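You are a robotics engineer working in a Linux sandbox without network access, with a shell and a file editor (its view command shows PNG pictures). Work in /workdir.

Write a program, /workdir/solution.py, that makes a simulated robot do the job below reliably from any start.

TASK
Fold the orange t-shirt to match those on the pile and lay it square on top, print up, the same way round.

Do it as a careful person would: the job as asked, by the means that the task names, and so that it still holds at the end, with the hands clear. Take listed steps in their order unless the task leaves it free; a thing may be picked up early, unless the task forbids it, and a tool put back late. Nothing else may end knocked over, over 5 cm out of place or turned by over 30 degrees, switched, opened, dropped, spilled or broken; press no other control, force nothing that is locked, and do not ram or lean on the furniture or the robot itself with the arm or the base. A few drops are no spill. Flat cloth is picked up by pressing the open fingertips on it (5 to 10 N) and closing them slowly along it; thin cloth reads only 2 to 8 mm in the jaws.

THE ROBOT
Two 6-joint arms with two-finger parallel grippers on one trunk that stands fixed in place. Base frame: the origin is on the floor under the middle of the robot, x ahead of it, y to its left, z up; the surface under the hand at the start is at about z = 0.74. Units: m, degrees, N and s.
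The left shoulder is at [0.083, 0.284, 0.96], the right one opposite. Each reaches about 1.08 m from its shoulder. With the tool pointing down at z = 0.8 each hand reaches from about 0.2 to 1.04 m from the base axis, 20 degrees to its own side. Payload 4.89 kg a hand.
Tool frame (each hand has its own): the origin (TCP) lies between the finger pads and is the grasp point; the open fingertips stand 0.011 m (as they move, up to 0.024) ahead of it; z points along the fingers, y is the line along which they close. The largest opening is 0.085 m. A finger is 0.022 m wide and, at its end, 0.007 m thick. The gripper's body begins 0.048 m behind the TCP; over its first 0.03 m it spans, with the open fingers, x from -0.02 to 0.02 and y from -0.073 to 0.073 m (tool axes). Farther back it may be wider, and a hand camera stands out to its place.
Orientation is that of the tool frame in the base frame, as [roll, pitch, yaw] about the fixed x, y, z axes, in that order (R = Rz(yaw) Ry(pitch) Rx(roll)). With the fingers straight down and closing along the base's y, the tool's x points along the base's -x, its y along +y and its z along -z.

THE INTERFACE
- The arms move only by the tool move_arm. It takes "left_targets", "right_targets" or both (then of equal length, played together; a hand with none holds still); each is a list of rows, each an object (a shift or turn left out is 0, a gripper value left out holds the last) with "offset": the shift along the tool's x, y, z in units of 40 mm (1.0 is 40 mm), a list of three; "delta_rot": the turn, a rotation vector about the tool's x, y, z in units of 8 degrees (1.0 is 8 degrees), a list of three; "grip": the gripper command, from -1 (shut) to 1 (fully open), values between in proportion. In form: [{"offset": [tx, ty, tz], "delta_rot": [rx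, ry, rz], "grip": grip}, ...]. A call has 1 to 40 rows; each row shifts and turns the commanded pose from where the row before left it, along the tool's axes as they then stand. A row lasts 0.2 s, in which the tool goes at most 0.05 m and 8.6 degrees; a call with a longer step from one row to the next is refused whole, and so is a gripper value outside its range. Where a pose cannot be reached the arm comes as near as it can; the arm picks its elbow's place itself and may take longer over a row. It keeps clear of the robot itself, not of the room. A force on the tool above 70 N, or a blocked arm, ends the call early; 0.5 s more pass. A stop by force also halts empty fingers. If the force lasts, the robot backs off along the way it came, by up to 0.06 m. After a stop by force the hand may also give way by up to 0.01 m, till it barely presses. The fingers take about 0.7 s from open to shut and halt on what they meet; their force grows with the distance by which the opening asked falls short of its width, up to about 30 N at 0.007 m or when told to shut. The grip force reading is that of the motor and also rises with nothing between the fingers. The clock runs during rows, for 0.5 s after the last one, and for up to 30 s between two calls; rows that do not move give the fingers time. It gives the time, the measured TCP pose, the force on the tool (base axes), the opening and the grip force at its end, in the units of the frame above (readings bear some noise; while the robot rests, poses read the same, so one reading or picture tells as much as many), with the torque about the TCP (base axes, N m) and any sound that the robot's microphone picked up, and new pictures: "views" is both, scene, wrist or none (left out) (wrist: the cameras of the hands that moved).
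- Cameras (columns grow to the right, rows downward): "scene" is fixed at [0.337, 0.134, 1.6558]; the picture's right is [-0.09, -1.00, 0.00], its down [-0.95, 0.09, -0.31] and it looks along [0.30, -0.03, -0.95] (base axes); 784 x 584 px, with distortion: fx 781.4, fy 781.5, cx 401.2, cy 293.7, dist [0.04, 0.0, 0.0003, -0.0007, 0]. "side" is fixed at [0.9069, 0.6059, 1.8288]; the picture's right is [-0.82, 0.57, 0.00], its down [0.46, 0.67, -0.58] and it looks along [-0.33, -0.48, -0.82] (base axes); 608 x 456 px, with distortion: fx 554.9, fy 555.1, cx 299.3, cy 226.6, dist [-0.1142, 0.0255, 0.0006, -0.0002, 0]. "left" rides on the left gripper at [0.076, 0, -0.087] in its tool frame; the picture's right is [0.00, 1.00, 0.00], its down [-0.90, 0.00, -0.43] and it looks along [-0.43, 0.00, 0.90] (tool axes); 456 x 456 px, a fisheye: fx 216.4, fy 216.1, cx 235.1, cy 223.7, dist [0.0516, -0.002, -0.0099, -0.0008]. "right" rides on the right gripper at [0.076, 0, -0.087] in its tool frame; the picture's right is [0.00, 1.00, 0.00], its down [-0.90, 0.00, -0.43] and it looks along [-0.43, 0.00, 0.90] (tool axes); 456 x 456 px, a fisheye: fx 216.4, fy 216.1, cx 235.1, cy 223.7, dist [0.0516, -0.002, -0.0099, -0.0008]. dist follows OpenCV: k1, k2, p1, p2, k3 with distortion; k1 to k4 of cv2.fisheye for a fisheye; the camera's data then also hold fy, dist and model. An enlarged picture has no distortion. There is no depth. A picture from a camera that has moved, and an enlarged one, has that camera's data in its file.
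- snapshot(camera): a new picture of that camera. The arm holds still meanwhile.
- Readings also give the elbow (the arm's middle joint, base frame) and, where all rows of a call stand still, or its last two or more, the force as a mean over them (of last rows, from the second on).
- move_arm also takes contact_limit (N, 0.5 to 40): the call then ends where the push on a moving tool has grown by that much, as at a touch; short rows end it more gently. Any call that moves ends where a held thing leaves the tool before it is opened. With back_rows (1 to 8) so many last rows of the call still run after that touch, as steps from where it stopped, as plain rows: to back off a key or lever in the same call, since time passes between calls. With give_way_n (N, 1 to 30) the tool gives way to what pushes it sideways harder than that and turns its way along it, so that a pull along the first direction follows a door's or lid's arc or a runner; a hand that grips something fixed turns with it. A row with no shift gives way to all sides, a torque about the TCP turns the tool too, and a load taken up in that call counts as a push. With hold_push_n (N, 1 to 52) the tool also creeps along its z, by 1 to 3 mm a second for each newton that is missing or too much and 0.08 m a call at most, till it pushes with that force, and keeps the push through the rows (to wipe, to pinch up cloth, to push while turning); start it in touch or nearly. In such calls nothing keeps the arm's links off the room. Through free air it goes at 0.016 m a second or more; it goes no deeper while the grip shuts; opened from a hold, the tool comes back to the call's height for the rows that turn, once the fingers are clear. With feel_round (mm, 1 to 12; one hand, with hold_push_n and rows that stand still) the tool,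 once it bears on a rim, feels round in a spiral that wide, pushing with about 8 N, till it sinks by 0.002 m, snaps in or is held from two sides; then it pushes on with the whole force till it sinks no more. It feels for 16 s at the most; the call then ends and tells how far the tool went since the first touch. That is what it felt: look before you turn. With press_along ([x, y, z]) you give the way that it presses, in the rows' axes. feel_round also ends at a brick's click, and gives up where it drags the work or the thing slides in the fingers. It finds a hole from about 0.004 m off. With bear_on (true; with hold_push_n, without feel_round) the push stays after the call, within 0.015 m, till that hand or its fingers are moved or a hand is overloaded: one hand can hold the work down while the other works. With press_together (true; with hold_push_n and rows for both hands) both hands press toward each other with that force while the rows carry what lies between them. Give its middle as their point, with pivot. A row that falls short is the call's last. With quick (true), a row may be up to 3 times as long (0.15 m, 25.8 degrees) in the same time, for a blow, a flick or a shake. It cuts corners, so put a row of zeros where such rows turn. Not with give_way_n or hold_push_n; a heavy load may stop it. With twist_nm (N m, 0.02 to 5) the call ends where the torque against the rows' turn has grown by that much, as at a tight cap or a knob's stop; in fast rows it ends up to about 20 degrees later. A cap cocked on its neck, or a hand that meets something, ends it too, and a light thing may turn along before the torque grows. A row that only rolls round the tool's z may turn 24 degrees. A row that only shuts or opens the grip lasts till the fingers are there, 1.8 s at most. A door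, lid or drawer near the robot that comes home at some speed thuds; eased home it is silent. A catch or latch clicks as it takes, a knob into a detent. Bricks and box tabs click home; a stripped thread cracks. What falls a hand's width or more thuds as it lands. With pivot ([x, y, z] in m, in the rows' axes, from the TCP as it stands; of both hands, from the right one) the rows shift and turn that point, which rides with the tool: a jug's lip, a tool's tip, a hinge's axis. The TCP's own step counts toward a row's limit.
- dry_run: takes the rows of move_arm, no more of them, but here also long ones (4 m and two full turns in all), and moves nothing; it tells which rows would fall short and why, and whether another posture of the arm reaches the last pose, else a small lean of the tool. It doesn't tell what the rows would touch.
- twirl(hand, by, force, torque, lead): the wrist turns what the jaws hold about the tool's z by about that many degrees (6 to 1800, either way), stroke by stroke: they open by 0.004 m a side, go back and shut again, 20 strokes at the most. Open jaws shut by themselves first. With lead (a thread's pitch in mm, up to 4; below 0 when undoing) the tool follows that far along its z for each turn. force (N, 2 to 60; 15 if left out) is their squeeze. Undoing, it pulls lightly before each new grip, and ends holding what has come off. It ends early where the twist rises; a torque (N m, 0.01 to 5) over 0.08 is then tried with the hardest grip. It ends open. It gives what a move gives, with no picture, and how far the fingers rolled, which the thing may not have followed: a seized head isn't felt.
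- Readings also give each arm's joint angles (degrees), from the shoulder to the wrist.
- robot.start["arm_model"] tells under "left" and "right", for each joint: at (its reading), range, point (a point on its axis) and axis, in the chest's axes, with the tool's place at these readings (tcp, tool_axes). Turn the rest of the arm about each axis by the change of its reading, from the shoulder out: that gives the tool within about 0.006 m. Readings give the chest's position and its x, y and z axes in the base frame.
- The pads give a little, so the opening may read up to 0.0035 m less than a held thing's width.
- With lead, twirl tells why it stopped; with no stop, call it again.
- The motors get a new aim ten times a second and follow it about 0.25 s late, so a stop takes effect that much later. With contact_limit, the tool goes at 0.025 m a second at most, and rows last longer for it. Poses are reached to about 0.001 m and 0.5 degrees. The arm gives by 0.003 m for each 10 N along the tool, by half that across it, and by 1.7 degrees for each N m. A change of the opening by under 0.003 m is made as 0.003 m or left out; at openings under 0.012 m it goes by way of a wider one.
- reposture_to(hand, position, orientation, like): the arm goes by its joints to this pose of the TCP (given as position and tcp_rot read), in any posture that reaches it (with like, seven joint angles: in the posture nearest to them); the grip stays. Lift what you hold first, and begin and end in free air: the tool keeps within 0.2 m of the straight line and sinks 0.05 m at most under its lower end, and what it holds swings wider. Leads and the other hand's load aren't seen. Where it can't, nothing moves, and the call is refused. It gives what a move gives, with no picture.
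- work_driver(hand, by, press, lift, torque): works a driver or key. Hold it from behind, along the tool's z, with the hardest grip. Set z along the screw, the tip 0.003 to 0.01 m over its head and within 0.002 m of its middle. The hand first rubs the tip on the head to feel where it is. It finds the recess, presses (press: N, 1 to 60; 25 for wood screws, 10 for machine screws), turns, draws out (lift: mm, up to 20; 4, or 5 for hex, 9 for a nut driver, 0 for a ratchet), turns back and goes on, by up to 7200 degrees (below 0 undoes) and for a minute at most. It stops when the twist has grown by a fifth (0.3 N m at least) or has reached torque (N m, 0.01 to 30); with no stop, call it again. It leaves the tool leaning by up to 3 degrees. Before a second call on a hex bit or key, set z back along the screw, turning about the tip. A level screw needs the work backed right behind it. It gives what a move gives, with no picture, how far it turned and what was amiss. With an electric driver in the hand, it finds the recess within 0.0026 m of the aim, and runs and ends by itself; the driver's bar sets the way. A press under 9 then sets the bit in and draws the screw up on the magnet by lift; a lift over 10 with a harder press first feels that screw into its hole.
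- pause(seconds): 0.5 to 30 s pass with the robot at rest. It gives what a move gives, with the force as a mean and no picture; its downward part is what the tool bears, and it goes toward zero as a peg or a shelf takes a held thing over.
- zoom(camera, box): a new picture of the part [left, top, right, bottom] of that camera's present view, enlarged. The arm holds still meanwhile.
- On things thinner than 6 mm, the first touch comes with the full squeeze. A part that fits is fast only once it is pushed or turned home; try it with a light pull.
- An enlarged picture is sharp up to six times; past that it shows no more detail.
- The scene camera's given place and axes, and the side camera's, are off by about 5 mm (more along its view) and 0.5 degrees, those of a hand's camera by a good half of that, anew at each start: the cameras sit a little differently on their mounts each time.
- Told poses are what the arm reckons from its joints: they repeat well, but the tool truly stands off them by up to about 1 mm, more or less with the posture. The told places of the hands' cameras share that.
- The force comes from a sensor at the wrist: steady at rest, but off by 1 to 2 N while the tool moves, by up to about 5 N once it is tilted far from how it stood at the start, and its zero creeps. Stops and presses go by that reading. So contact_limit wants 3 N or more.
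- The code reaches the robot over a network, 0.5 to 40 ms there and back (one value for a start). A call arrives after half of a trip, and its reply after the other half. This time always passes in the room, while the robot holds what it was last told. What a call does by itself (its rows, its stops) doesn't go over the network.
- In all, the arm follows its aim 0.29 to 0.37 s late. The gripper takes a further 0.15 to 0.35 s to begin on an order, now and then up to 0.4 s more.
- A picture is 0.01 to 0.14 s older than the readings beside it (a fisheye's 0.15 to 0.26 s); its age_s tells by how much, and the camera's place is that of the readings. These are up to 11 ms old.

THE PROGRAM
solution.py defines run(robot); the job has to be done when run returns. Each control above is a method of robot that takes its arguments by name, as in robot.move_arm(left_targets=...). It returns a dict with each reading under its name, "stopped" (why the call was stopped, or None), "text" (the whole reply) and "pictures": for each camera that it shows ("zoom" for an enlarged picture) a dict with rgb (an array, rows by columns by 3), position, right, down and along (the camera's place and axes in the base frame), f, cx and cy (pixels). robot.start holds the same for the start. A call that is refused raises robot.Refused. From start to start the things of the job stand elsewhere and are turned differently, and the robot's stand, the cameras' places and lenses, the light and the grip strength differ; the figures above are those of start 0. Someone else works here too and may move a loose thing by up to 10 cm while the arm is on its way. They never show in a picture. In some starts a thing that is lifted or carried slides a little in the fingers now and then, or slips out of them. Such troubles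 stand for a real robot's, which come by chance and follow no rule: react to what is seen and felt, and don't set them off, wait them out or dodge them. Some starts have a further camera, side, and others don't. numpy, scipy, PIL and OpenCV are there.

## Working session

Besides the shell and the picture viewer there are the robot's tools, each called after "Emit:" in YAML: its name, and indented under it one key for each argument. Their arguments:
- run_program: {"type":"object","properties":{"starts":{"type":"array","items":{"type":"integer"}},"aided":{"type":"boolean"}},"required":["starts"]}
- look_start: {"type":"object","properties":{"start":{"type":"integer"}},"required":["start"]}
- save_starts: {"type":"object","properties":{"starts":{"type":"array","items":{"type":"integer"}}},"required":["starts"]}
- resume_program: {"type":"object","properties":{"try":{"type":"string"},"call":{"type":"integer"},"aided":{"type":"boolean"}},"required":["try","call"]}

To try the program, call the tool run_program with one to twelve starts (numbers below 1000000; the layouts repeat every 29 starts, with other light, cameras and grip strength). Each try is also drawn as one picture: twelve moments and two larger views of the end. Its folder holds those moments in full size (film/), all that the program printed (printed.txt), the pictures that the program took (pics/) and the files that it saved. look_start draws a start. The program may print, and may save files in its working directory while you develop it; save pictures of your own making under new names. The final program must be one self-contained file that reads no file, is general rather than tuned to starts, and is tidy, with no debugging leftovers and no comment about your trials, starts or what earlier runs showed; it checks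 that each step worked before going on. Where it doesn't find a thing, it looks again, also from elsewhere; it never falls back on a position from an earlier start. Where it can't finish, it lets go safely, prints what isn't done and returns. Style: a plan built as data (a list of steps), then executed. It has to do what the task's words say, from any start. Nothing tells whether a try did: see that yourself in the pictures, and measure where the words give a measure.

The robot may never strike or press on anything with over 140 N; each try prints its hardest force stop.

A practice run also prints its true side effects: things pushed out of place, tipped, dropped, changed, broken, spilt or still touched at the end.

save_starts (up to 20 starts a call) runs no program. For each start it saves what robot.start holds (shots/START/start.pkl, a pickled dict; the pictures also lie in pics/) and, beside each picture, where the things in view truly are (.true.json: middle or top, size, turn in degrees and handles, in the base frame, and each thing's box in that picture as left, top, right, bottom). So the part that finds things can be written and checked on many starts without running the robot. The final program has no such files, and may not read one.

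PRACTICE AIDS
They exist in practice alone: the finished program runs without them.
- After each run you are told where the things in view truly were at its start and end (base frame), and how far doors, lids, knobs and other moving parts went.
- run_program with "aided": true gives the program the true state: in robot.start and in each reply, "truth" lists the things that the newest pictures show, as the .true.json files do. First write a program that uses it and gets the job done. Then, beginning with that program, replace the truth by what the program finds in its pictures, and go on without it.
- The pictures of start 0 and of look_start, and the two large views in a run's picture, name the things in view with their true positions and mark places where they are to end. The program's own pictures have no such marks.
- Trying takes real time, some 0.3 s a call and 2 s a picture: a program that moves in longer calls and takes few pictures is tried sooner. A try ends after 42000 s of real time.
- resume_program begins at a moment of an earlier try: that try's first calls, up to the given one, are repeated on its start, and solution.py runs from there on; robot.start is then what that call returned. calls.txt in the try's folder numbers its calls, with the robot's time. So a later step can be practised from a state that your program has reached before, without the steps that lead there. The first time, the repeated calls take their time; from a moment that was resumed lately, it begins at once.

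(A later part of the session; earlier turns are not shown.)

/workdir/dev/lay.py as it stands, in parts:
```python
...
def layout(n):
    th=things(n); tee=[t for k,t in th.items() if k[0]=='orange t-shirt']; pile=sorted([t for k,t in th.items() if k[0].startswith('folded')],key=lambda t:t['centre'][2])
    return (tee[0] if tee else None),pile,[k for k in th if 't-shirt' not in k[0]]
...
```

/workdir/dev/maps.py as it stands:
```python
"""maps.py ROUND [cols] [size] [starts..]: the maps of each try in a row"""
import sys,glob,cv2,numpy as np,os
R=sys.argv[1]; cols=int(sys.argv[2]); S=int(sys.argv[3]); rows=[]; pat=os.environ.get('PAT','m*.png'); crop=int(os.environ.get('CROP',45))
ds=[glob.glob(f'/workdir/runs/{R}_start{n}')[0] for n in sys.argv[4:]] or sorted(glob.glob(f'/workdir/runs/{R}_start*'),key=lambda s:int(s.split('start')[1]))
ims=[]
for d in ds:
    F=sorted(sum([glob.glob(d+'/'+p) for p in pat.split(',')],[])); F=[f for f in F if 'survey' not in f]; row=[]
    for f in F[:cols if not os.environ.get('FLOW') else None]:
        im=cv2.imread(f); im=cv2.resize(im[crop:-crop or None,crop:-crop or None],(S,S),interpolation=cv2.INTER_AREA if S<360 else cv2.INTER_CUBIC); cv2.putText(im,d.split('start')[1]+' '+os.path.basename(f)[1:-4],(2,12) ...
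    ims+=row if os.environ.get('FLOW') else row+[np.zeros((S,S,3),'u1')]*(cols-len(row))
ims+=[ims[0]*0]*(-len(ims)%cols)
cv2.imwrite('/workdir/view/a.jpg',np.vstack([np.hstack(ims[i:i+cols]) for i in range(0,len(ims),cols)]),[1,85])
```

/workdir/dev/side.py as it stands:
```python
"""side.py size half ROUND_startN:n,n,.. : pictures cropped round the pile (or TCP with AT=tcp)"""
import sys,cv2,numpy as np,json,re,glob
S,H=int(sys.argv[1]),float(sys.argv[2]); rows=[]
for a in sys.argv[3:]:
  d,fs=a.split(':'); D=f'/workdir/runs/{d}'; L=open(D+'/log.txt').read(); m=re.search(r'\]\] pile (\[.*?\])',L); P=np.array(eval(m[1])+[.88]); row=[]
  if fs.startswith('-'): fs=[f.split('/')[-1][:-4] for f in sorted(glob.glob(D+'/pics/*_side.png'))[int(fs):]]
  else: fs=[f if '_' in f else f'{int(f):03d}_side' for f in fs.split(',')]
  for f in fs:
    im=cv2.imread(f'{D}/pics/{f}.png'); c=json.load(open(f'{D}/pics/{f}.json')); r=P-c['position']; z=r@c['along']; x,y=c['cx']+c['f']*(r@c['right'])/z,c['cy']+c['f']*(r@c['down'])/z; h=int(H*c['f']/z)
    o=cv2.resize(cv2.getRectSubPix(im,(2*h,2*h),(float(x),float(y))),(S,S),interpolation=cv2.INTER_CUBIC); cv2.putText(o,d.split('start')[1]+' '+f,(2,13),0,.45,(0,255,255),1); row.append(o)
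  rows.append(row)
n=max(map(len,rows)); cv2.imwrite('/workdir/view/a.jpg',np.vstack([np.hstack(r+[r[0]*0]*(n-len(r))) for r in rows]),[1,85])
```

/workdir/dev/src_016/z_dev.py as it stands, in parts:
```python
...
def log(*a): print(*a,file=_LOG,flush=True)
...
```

View /workdir/view/a.jpg

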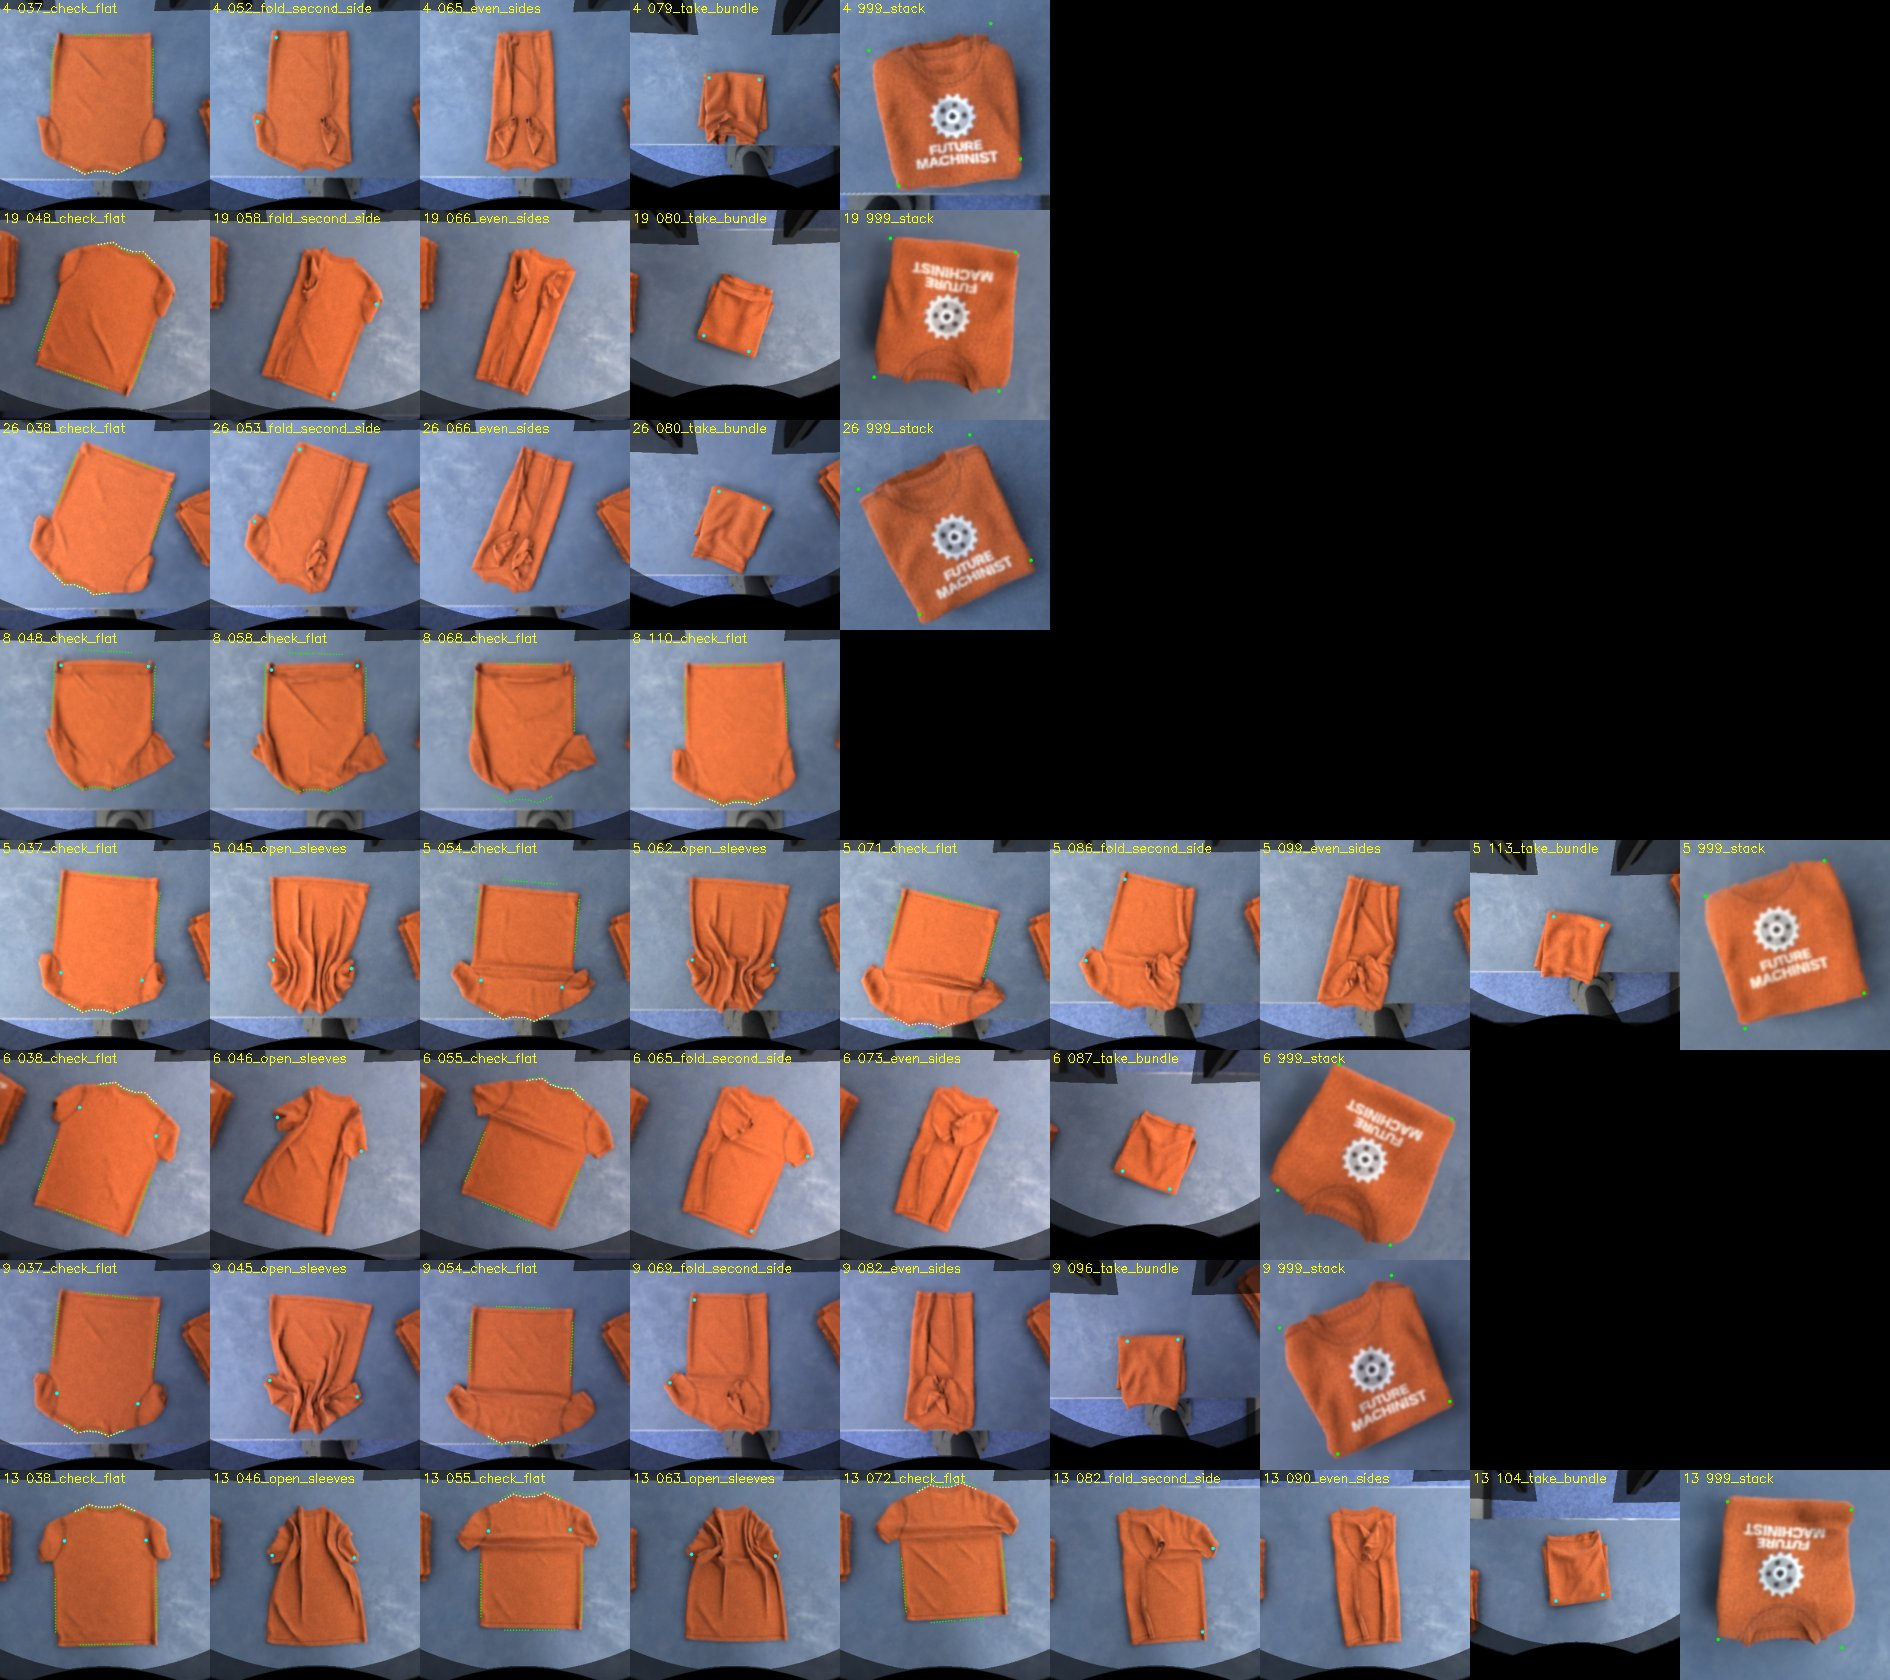

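```bash
cd /workdir && for s in 4 19 26 5 6 9 11 13; do echo "-- $s"; grep -E "bundle \[|stack rise|excess|now " runs/016_start$s/log.txt | cut -c5-170; grep -E "^==|tee " runs/016_start$s/log.txt | awk '/^==/{s=$2} /tee/{print s,$NF}' | tail -7 | tr '\n' ';'; echo; done; python3 dev/fin.py 016 4 440 4 19 26 5 6 9 11 13
```

```text
-- 4
 excess [-0.007, -0.004, 0.001, 0.002, 0.003, 0.008, 0.013, 0.017] [-0.018, -0.011, -0.008, -0.007, -0.004, -0.003, -0.0, 0.003]
 now [0.532, -0.306] 192.5 [0.214, 0.238, 0.795, 0.01]
 bundle [0.114, -0.108, -0.015, 0.227]
 stack rise 0.033 gear [-0.009, 0.011] turn -7.0 out [0.005, 0.021, -0.006, 0.029]
even_sides 0.772;fold_hem 0.772;draw_pile_near 0.787;draw_pile_near 0.787;take_bundle 0.787;check_stack 0.84;check_stack 0.84;
-- 19
 excess [-0.015, -0.012, -0.009, -0.006, -0.006, -0.006, -0.003, 0.001] [-0.005, -0.002, 0.001, 0.003, 0.002, 0.002, 0.006, 0.008]
 now [0.681, 0.278] 353.5 [0.215, 0.24, 0.796, 0.011]
 bundle [0.102, -0.113, -0.002, 0.239]
 stack rise 0.032 gear [-0.004, -0.015] turn -1.0 out [0.005, 0.015, 0.008, 0.007]
even_sides 0.778;fold_hem 0.778;draw_pile_near 0.777;draw_pile_near 0.777;take_bundle 0.777;check_stack 0.837;check_stack 0.837;
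-- 26
 excess [-0.007, -0.005, 0.001, 0.002, 0.001, 0.002, 0.007, 0.008] [-0.023, -0.017, -0.013, -0.01, -0.009, -0.009, -0.007, -0.007]
 now [0.585, -0.257] 206.0 [0.213, 0.239, 0.798, 0.01]
 bundle [0.115, -0.097, -0.023, 0.226]
 stack rise 0.03 gear [-0.006, 0.015] turn -1.0 out [0.008, 0.009, -0.008, 0.019]
even_sides 0.772;fold_hem 0.772;draw_pile_near 0.782;draw_pile_near 0.782;take_bundle 0.782;check_stack 0.835;check_stack 0.835;
-- 5
 excess [-0.004, -0.003, -0.0, 0.002, 0.004, 0.005, 0.008, 0.01] [-0.032, -0.024, -0.014, -0.003, -0.004, -0.005, -0.0, -0.002]
 now [0.613, -0.28] 196.5 [0.213, 0.237, 0.798, 0.01]
 bundle [0.115, -0.102, 0.002, 0.223]
 stack rise 0.032 gear [0.005, -0.037] turn 0.0 out [0.011, 0.018, 0.013, 0.005]
even_sides 0.78;fold_hem 0.78;draw_pile_near 0.789;draw_pile_near 0.789;take_bundle 0.789;check_stack 0.836;check_stack 0.836;
-- 6
 excess [-0.011, -0.003, 0.001, 0.003, 0.002, 0.005, 0.004, 0.004] [-0.003, 0.001, 0.005, 0.007, 0.007, 0.01, 0.015, 0.015]
 now [0.687, 0.229] 334.0 [0.215, 0.24, 0.791, 0.011]
 bundle [0.112, -0.12, -0.007, 0.229]
 stack rise 0.024 gear [-0.004, -0.019] turn 1.0 out [0.027, 0.025, 0.014, 0.003]
even_sides 0.775;fold_hem 0.775;draw_pile_near 0.774;draw_pile_near 0.774;take_bundle 0.774;check_stack 0.83;check_stack 0.83;
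-- 9
 excess [0.002, 0.008, 0.011, 0.011, 0.011, 0.015, 0.019, 0.021] [-0.018, -0.014, -0.012, -0.009, -0.007, -0.003, 0.001, 0.0]
 now [0.686, -0.276] 205.0 [0.212, 0.238, 0.795, 0.01]
 bundle [0.124, -0.104, -0.018, 0.218]
 stack rise 0.03 gear [-0.007, 0.002] turn -1.5 out [0.014, 0.022, 0.002, 0.012]
even_sides 0.772;fold_hem 0.772;draw_pile_near 0.775;draw_pile_near 0.775;take_bundle 0.775;check_stack 0.835;check_stack 0.835;
-- 11
 excess [0.008, 0.005, 0.005, 0.003, 0.001, -0.003, -0.001, -0.003] [-0.02, -0.013, -0.008, -0.002, 0.001, 0.002, 0.006, 0.008]
 now [0.757, -0.231] 180.5 [0.212, 0.236, 0.796, 0.01]
 bundle [0.104, -0.116, -0.013, 0.208]
 stack rise 0.031 gear [-0.02, -0.032] turn -3.5 out [0.024, 0.025, 0.011, 0.004]
even_sides 0.778;fold_hem 0.778;draw_pile_near 0.777;draw_pile_near 0.777;take_bundle 0.777;check_stack 0.84;check_stack 0.84;
-- 13
 excess [-0.018, -0.014, -0.009, -0.006, -0.007, -0.01, -0.005, -0.006] [-0.001, 0.002, 0.004, 0.004, 0.003, 0.003, 0.008, 0.01]
 now [0.655, 0.405] 356.0 [0.212, 0.237, 0.798, 0.012]
 bundle [0.097, -0.115, -0.015, 0.218]
 stack rise 0.034 gear [0.007, -0.013] turn -0.5 out [0.007, 0.016, 0.008, 0.013]
even_sides 0.781;fold_hem 0.781;draw_pile_near 0.779;draw_pile_near 0.779;take_bundle 0.779;check_stack 0.843;check_stack 0.843;
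```

View /workdir/view/a.jpg

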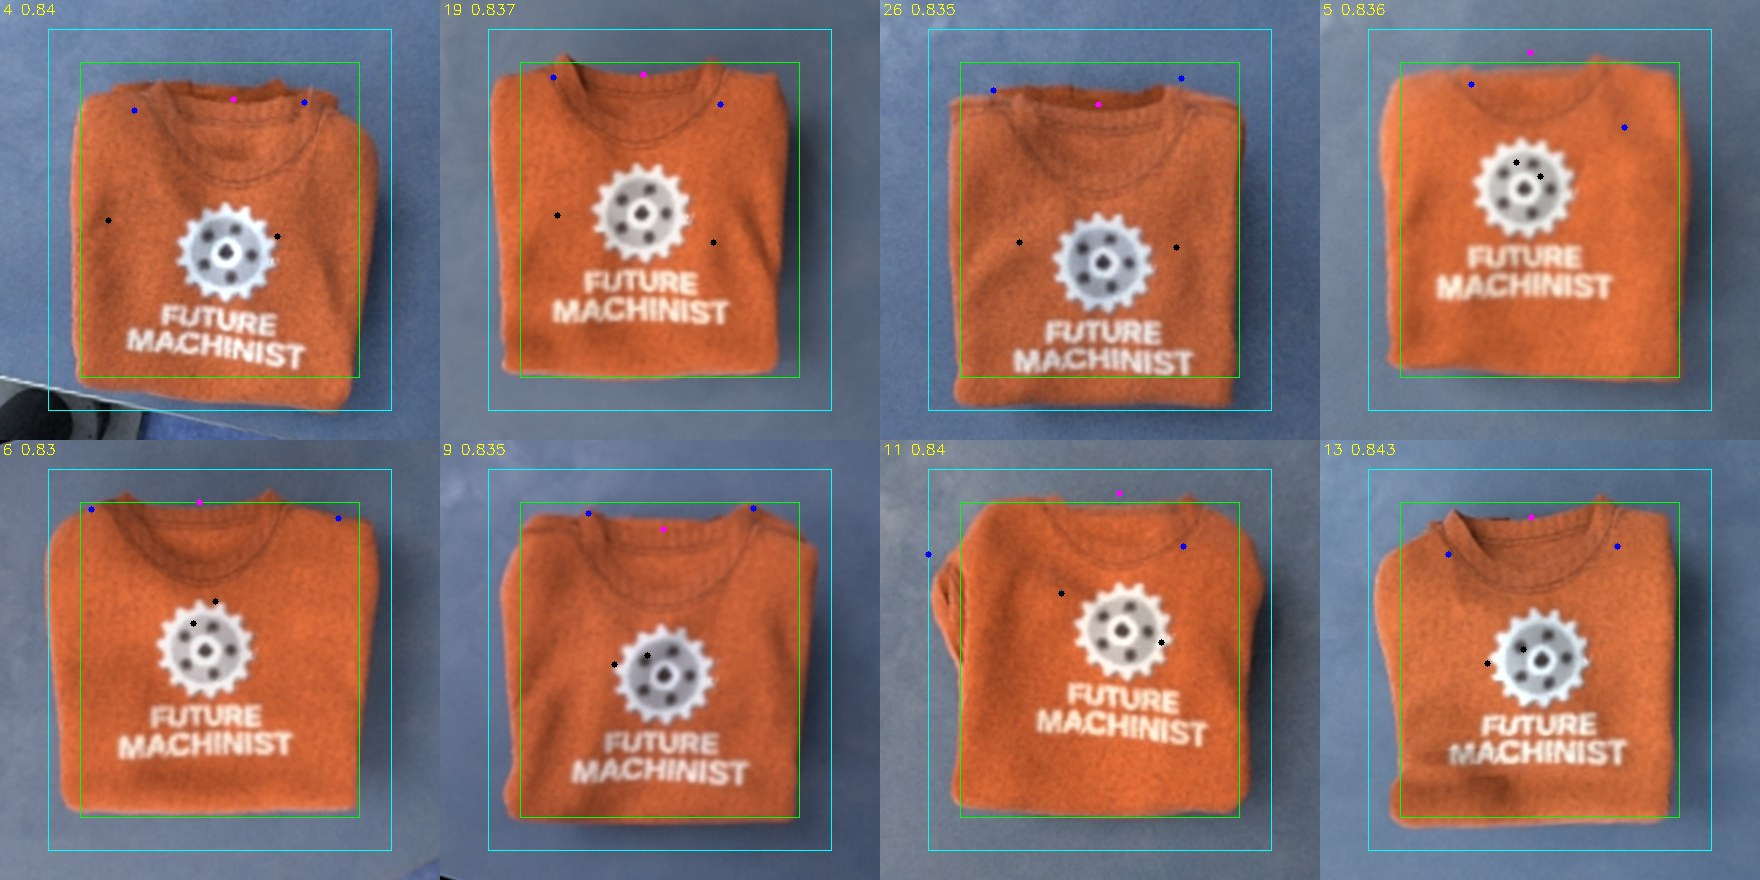

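```bash
cd /workdir && for s in 4 26 19 9; do echo "-- $s"; sed -n '/== take_bundle/,/== check_stack/p' runs/016_start$s/log.txt | grep -vE "snapshot|area|^==" | cut -c1-135 | sed 's/\[[0-9]*\] t=[0-9.]* //; s/F\[[^]]*\] //g' | tail -13; done; python3 dev/side.py 300 .24 016_start4:-6 016_start26:-6 016_start19:-6 016_start9:-6 016_start11:-6 2>&1 | tail -1
```

```text
-- 4
#78 n=6 L [0.568, 0.142, 1.052] w85.1/0 R [0.45, -0.52, 1.15] w85.1/0 
     tee [[0.355, 0.201, 0.747], [0.358, 0.129, 0.742], [0.495, 0.094, 0.756], [0.502, 0.241, 0.758]] [0.391, 0.156, 0.742] 0.787
     bundle [0.114, -0.108, -0.015, 0.227]
     bites {'left': ([0.583, 0.23], -91), 'right': ([0.579, 0.058], 89)}
#80 n=7 L [0.583, 0.231, 0.878] w40.3/0 R [0.578, 0.057, 0.877] w40.0/0 
#81 n=5 L [0.584, 0.23, 0.772] w23.7/4 R [0.579, 0.059, 0.771] w23.7/2 
#82 n=2 L [0.584, 0.229, 0.773] w7.2/30 R [0.579, 0.058, 0.772] w8.0/11 
#84 n=9 L [0.379, 0.233, 1.097] w7.2/28 R [0.375, 0.062, 1.098] w7.7/9 
#86 n=13 L [0.663, -0.186, 1.088] w6.7/29 R [0.702, -0.355, 1.087] w7.7/9 
#88 n=6 L [0.524, -0.22, 0.935] w6.7/28 R [0.562, -0.387, 0.935] w7.7/9 
#90 n=4 L [0.428, -0.241, 0.851] w6.7/28 R [0.464, -0.409, 0.852] w7.7/10 
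#92 n=3 L [0.389, -0.249, 0.853] w22.1/0 R [0.426, -0.417, 0.854] w21.6/0 
#94 n=2 L [0.388, -0.25, 0.943] w40.0/0 R [0.425, -0.417, 0.944] w39.7/0 
-- 26
#79 n=6 L [0.552, 0.157, 1.053] w85.2/0 R [0.45, -0.52, 1.15] w85.2/0 
     tee [[0.369, 0.291, 0.742], [0.343, 0.203, 0.742], [0.473, 0.109, 0.754], [0.503, 0.226, 0.75]] [0.389, 0.198, 0.742] 0.782
     bundle [0.115, -0.097, -0.023, 0.226]
     bites {'left': ([0.589, 0.211], -111), 'right': ([0.533, 0.058], 69)}
#81 n=7 L [0.59, 0.21, 0.878] w40.0/0 R [0.534, 0.058, 0.878] w40.0/0 
#82 n=5 L [0.589, 0.211, 0.771] w24.8/4 R [0.533, 0.059, 0.772] w24.4/3 
#83 n=2 L [0.59, 0.21, 0.772] w7.6/21 R [0.533, 0.058, 0.773] w7.6/25 
#85 n=9 L [0.392, 0.285, 1.099] w7.2/19 R [0.336, 0.132, 1.101] w7.2/24 
#87 n=14 L [0.689, -0.115, 1.091] w7.2/18 R [0.759, -0.261, 1.09] w7.2/24 
#89 n=6 L [0.561, -0.179, 0.937] w7.2/18 R [0.631, -0.325, 0.938] w7.2/24 
#91 n=4 L [0.471, -0.224, 0.854] w7.2/18 R [0.541, -0.37, 0.854] w7.2/24 
#93 n=3 L [0.434, -0.241, 0.855] w22.0/0 R [0.506, -0.387, 0.856] w22.4/0 
#95 n=2 L [0.434, -0.241, 0.945] w40.0/0 R [0.505, -0.387, 0.946] w40.4/0 
-- 19
#79 n=6 L [0.451, 0.52, 1.152] w85.1/0 R [0.718, -0.153, 1.052] w85.1/0 
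     tee [[0.748, -0.236, 0.742], [0.767, -0.147, 0.743], [0.619, -0.092, 0.761], [0.611, -0.217, 0.764]] [0.731, -0.191, 0.742] 0.777
     bundle [0.102, -0.113, -0.002, 0.239]
     bites {'left': ([0.57, -0.046], -109), 'right': ([0.516, -0.202], 71)}
#81 n=7 L [0.568, -0.044, 0.877] w40.5/0 R [0.515, -0.201, 0.878] w40.5/0 
#82 n=5 L [0.572, -0.046, 0.771] w23.2/3 R [0.518, -0.201, 0.771] w23.7/4 
#83 n=2 L [0.571, -0.046, 0.773] w7.6/26 R [0.516, -0.201, 0.772] w8.0/21 
#85 n=9 L [0.761, -0.113, 1.097] w6.4/24 R [0.71, -0.27, 1.098] w7.6/19 
#87 n=13 L [0.536, 0.378, 1.092] w6.4/24 R [0.517, 0.214, 1.088] w7.1/19 
#89 n=6 L [0.677, 0.362, 0.937] w6.4/24 R [0.658, 0.199, 0.937] w7.1/19 
#91 n=4 L [0.778, 0.35, 0.85] w6.9/24 R [0.758, 0.184, 0.852] w7.6/19 
#93 n=3 L [0.818, 0.346, 0.853] w21.6/0 R [0.766, 0.183, 0.853] w22.3/0 
#95 n=2 L [0.819, 0.345, 0.941] w39.6/0 R [0.752, 0.17, 0.942] w40.5/0 
-- 9
#95 n=6 L [0.54, 0.13, 1.052] w85.2/0 R [0.448, -0.519, 1.151] w85.2/0 
     tee [[0.327, 0.179, 0.717], [0.338, 0.116, 0.708], [0.471, 0.139, 0.758], [0.473, 0.17, 0.767]] [0.358, 0.133, 0.742] 0.775
     bundle [0.124, -0.104, -0.018, 0.218]
     bites {'left': ([0.544, 0.223], -92), 'right': ([0.55, 0.05], 88)}
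#97 n=7 L [0.543, 0.224, 0.878] w40.3/0 R [0.552, 0.05, 0.877] w39.6/0 
#98 n=5 L [0.544, 0.223, 0.771] w23.3/2 R [0.55, 0.051, 0.771] w23.5/2 
#99 n=2 L [0.544, 0.223, 0.772] w7.2/28 R [0.551, 0.051, 0.772] w7.2/30 
#101 n=9 L [0.351, 0.231, 1.099] w7.2/26 R [0.343, 0.059, 1.097] w7.2/29 
#103 n=15 L [0.783, -0.129, 1.084] w6.7/27 R [0.861, -0.291, 1.089] w6.7/29 
#105 n=6 L [0.659, -0.192, 0.935] w6.7/26 R [0.732, -0.348, 0.934] w6.7/29 
#107 n=4 L [0.57, -0.235, 0.851] w6.7/26 R [0.642, -0.391, 0.852] w6.7/30 
#109 n=3 L [0.534, -0.251, 0.852] w22.1/0 R [0.606, -0.408, 0.853] w22.1/0 
#111 n=2 L [0.534, -0.252, 0.942] w40.1/0 R [0.606, -0.408, 0.944] w40.1/0 
```

View /workdir/view/a.jpg

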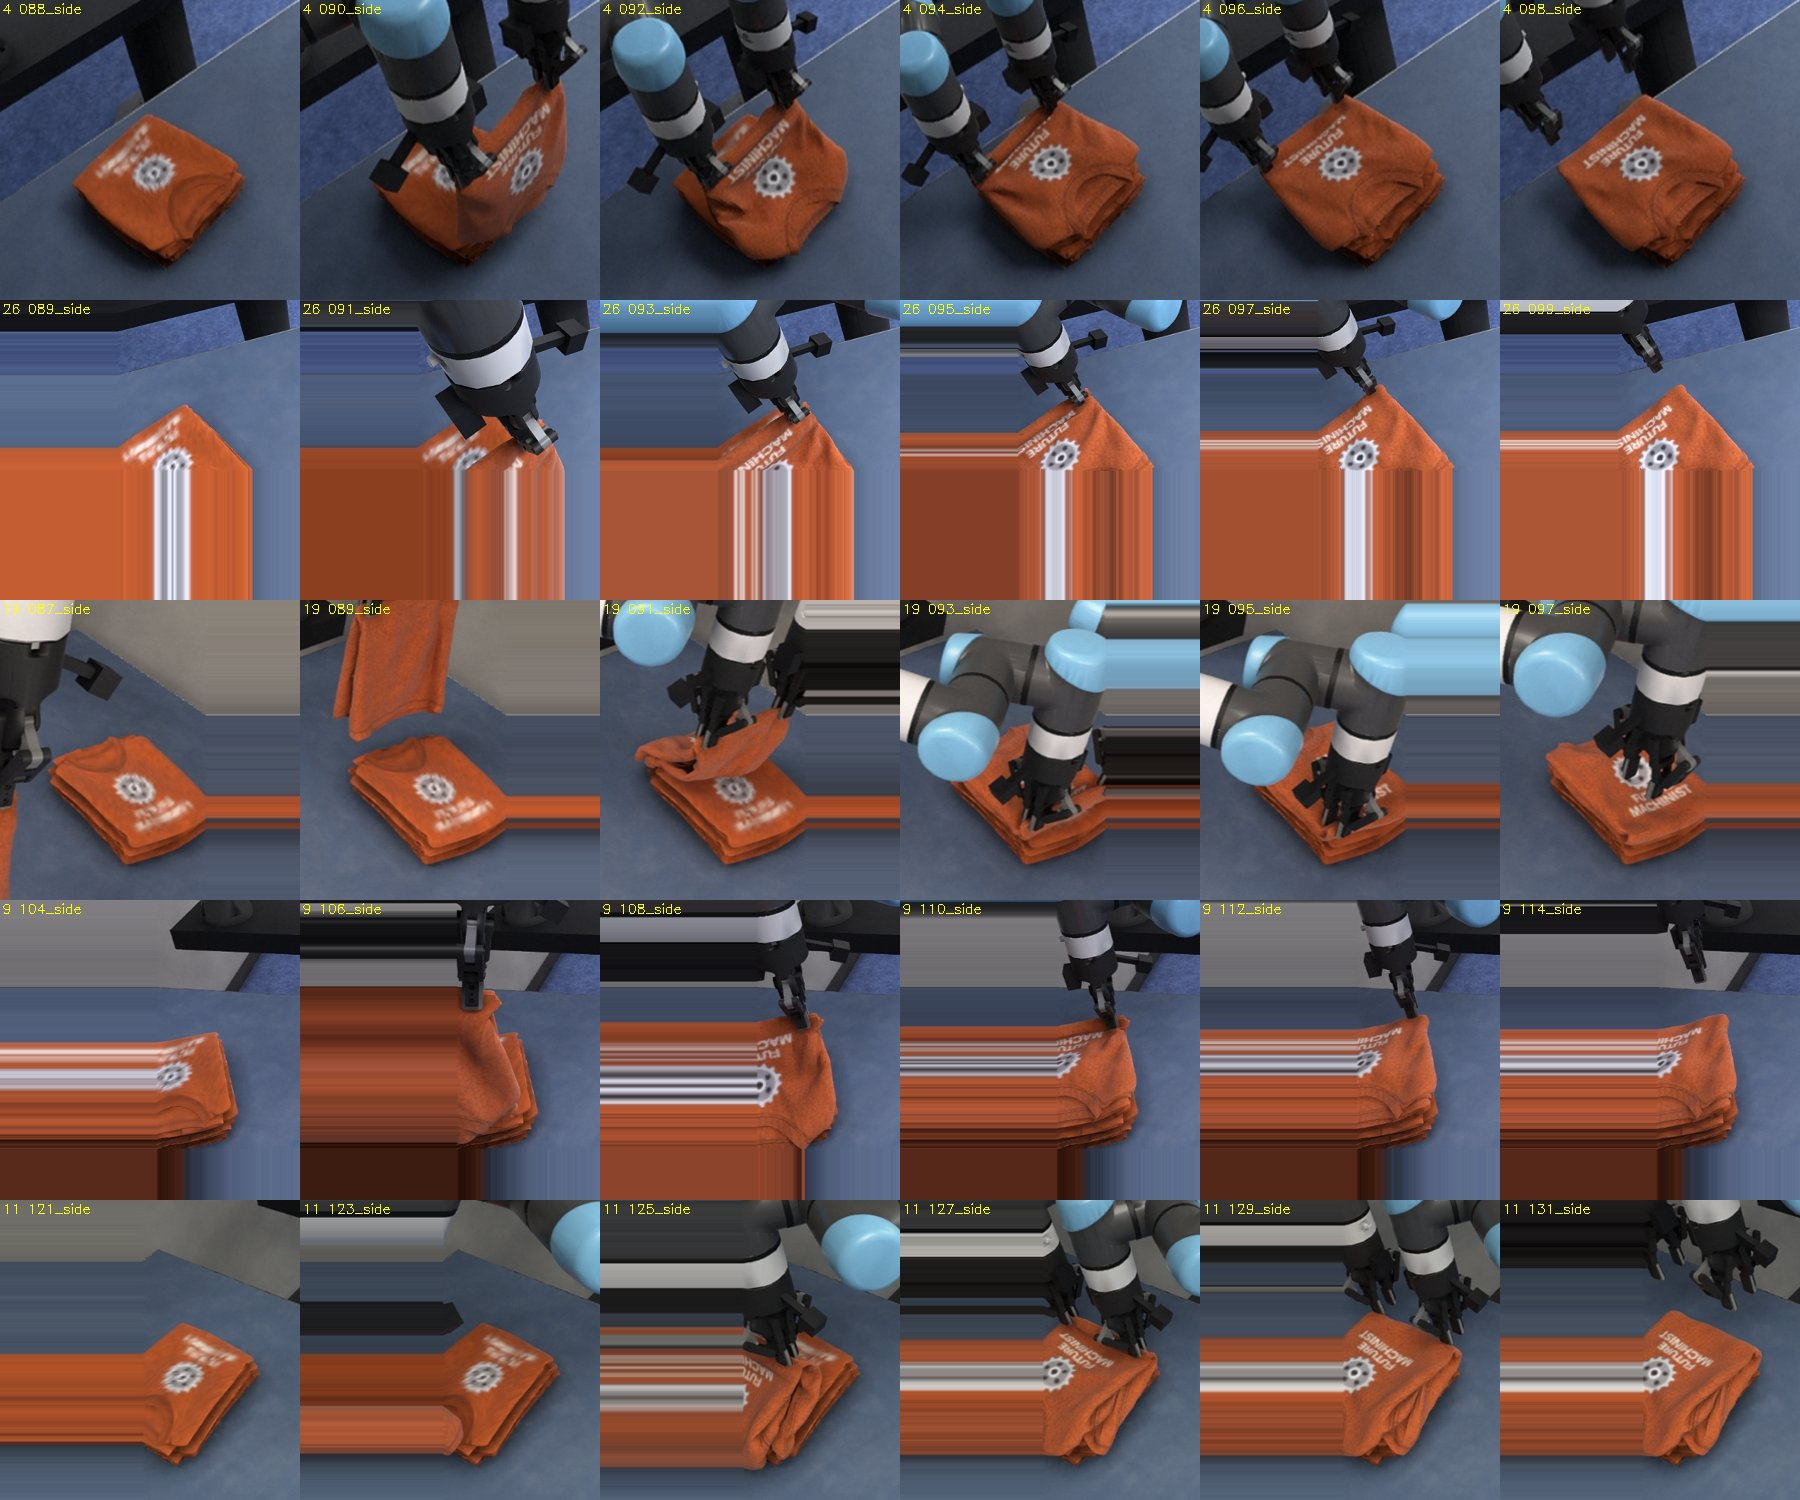

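```bash
cd /workdir && python3 - <<'E'
import glob,re,numpy as np,sys
sys.path.insert(0,'dev'); import lay
R=[]
for f in sorted(glob.glob('runs/01[3-6]_start*/log.txt')):
    n=int(f.split('start')[1].split('/')[0]); m=re.search(r'\]\] pile (\[.*?\]) (\S+) (\[.*?\])',open(f).read())
    if not m: continue
    P=lay.layout(n)[1]; t=P[-1]; a=np.radians(t['yaw']-90); al=np.array([np.cos(a),np.sin(a)]); rt=np.array([-al[1],al[0]]); d=np.array(eval(m[1]))-t['centre'][:2]; dm=np.mean([p['centre'][:2] for p in P],0)-t['centre'][:2]
    R.append([t['centre'][1]>0,d@rt,d@al,(float(m[2])-t['yaw']+90+180)%360-180,*eval(m[3]),dm@rt,dm@al])
R=np.array(R,float); np.set_printoptions(precision=4,suppress=True)
for k in (0,1): print(k,(R[:,0]==k).sum(),R[R[:,0]==k,1:].mean(0),R[R[:,0]==k,1:].std(0))
print(lay.layout(4)[1][-1])
E
PAT='m*take_tip.png,m*opposite*.png,m*see_hem.png,m*check_flat.png' python3 dev/maps.py 016 10 190 2 8 19
```

```text
0 36 [-0.0024  0.0018 -0.5     0.2161  0.2406  0.7761 -0.0001 -0.0018] [0.0041 0.0024 0.6872 0.0107 0.0134 0.1169 0.0032 0.0011]
1 12 [-0.0056 -0.0012  0.25    0.2133  0.2383  0.7939 -0.001  -0.0012] [0.0038 0.001  0.5951 0.0016 0.0019 0.0024 0.002  0.0011]
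{'name': 'folded orange t-shirt', 'centre': [0.536, -0.309, 0.792], 'size': [0.215, 0.244, 0.021], 'yaw': -78.0, 'tilt': 0, 'foot_top_z': [0.781, 0.802], 'box': [93, 285, 237, 404]}
```

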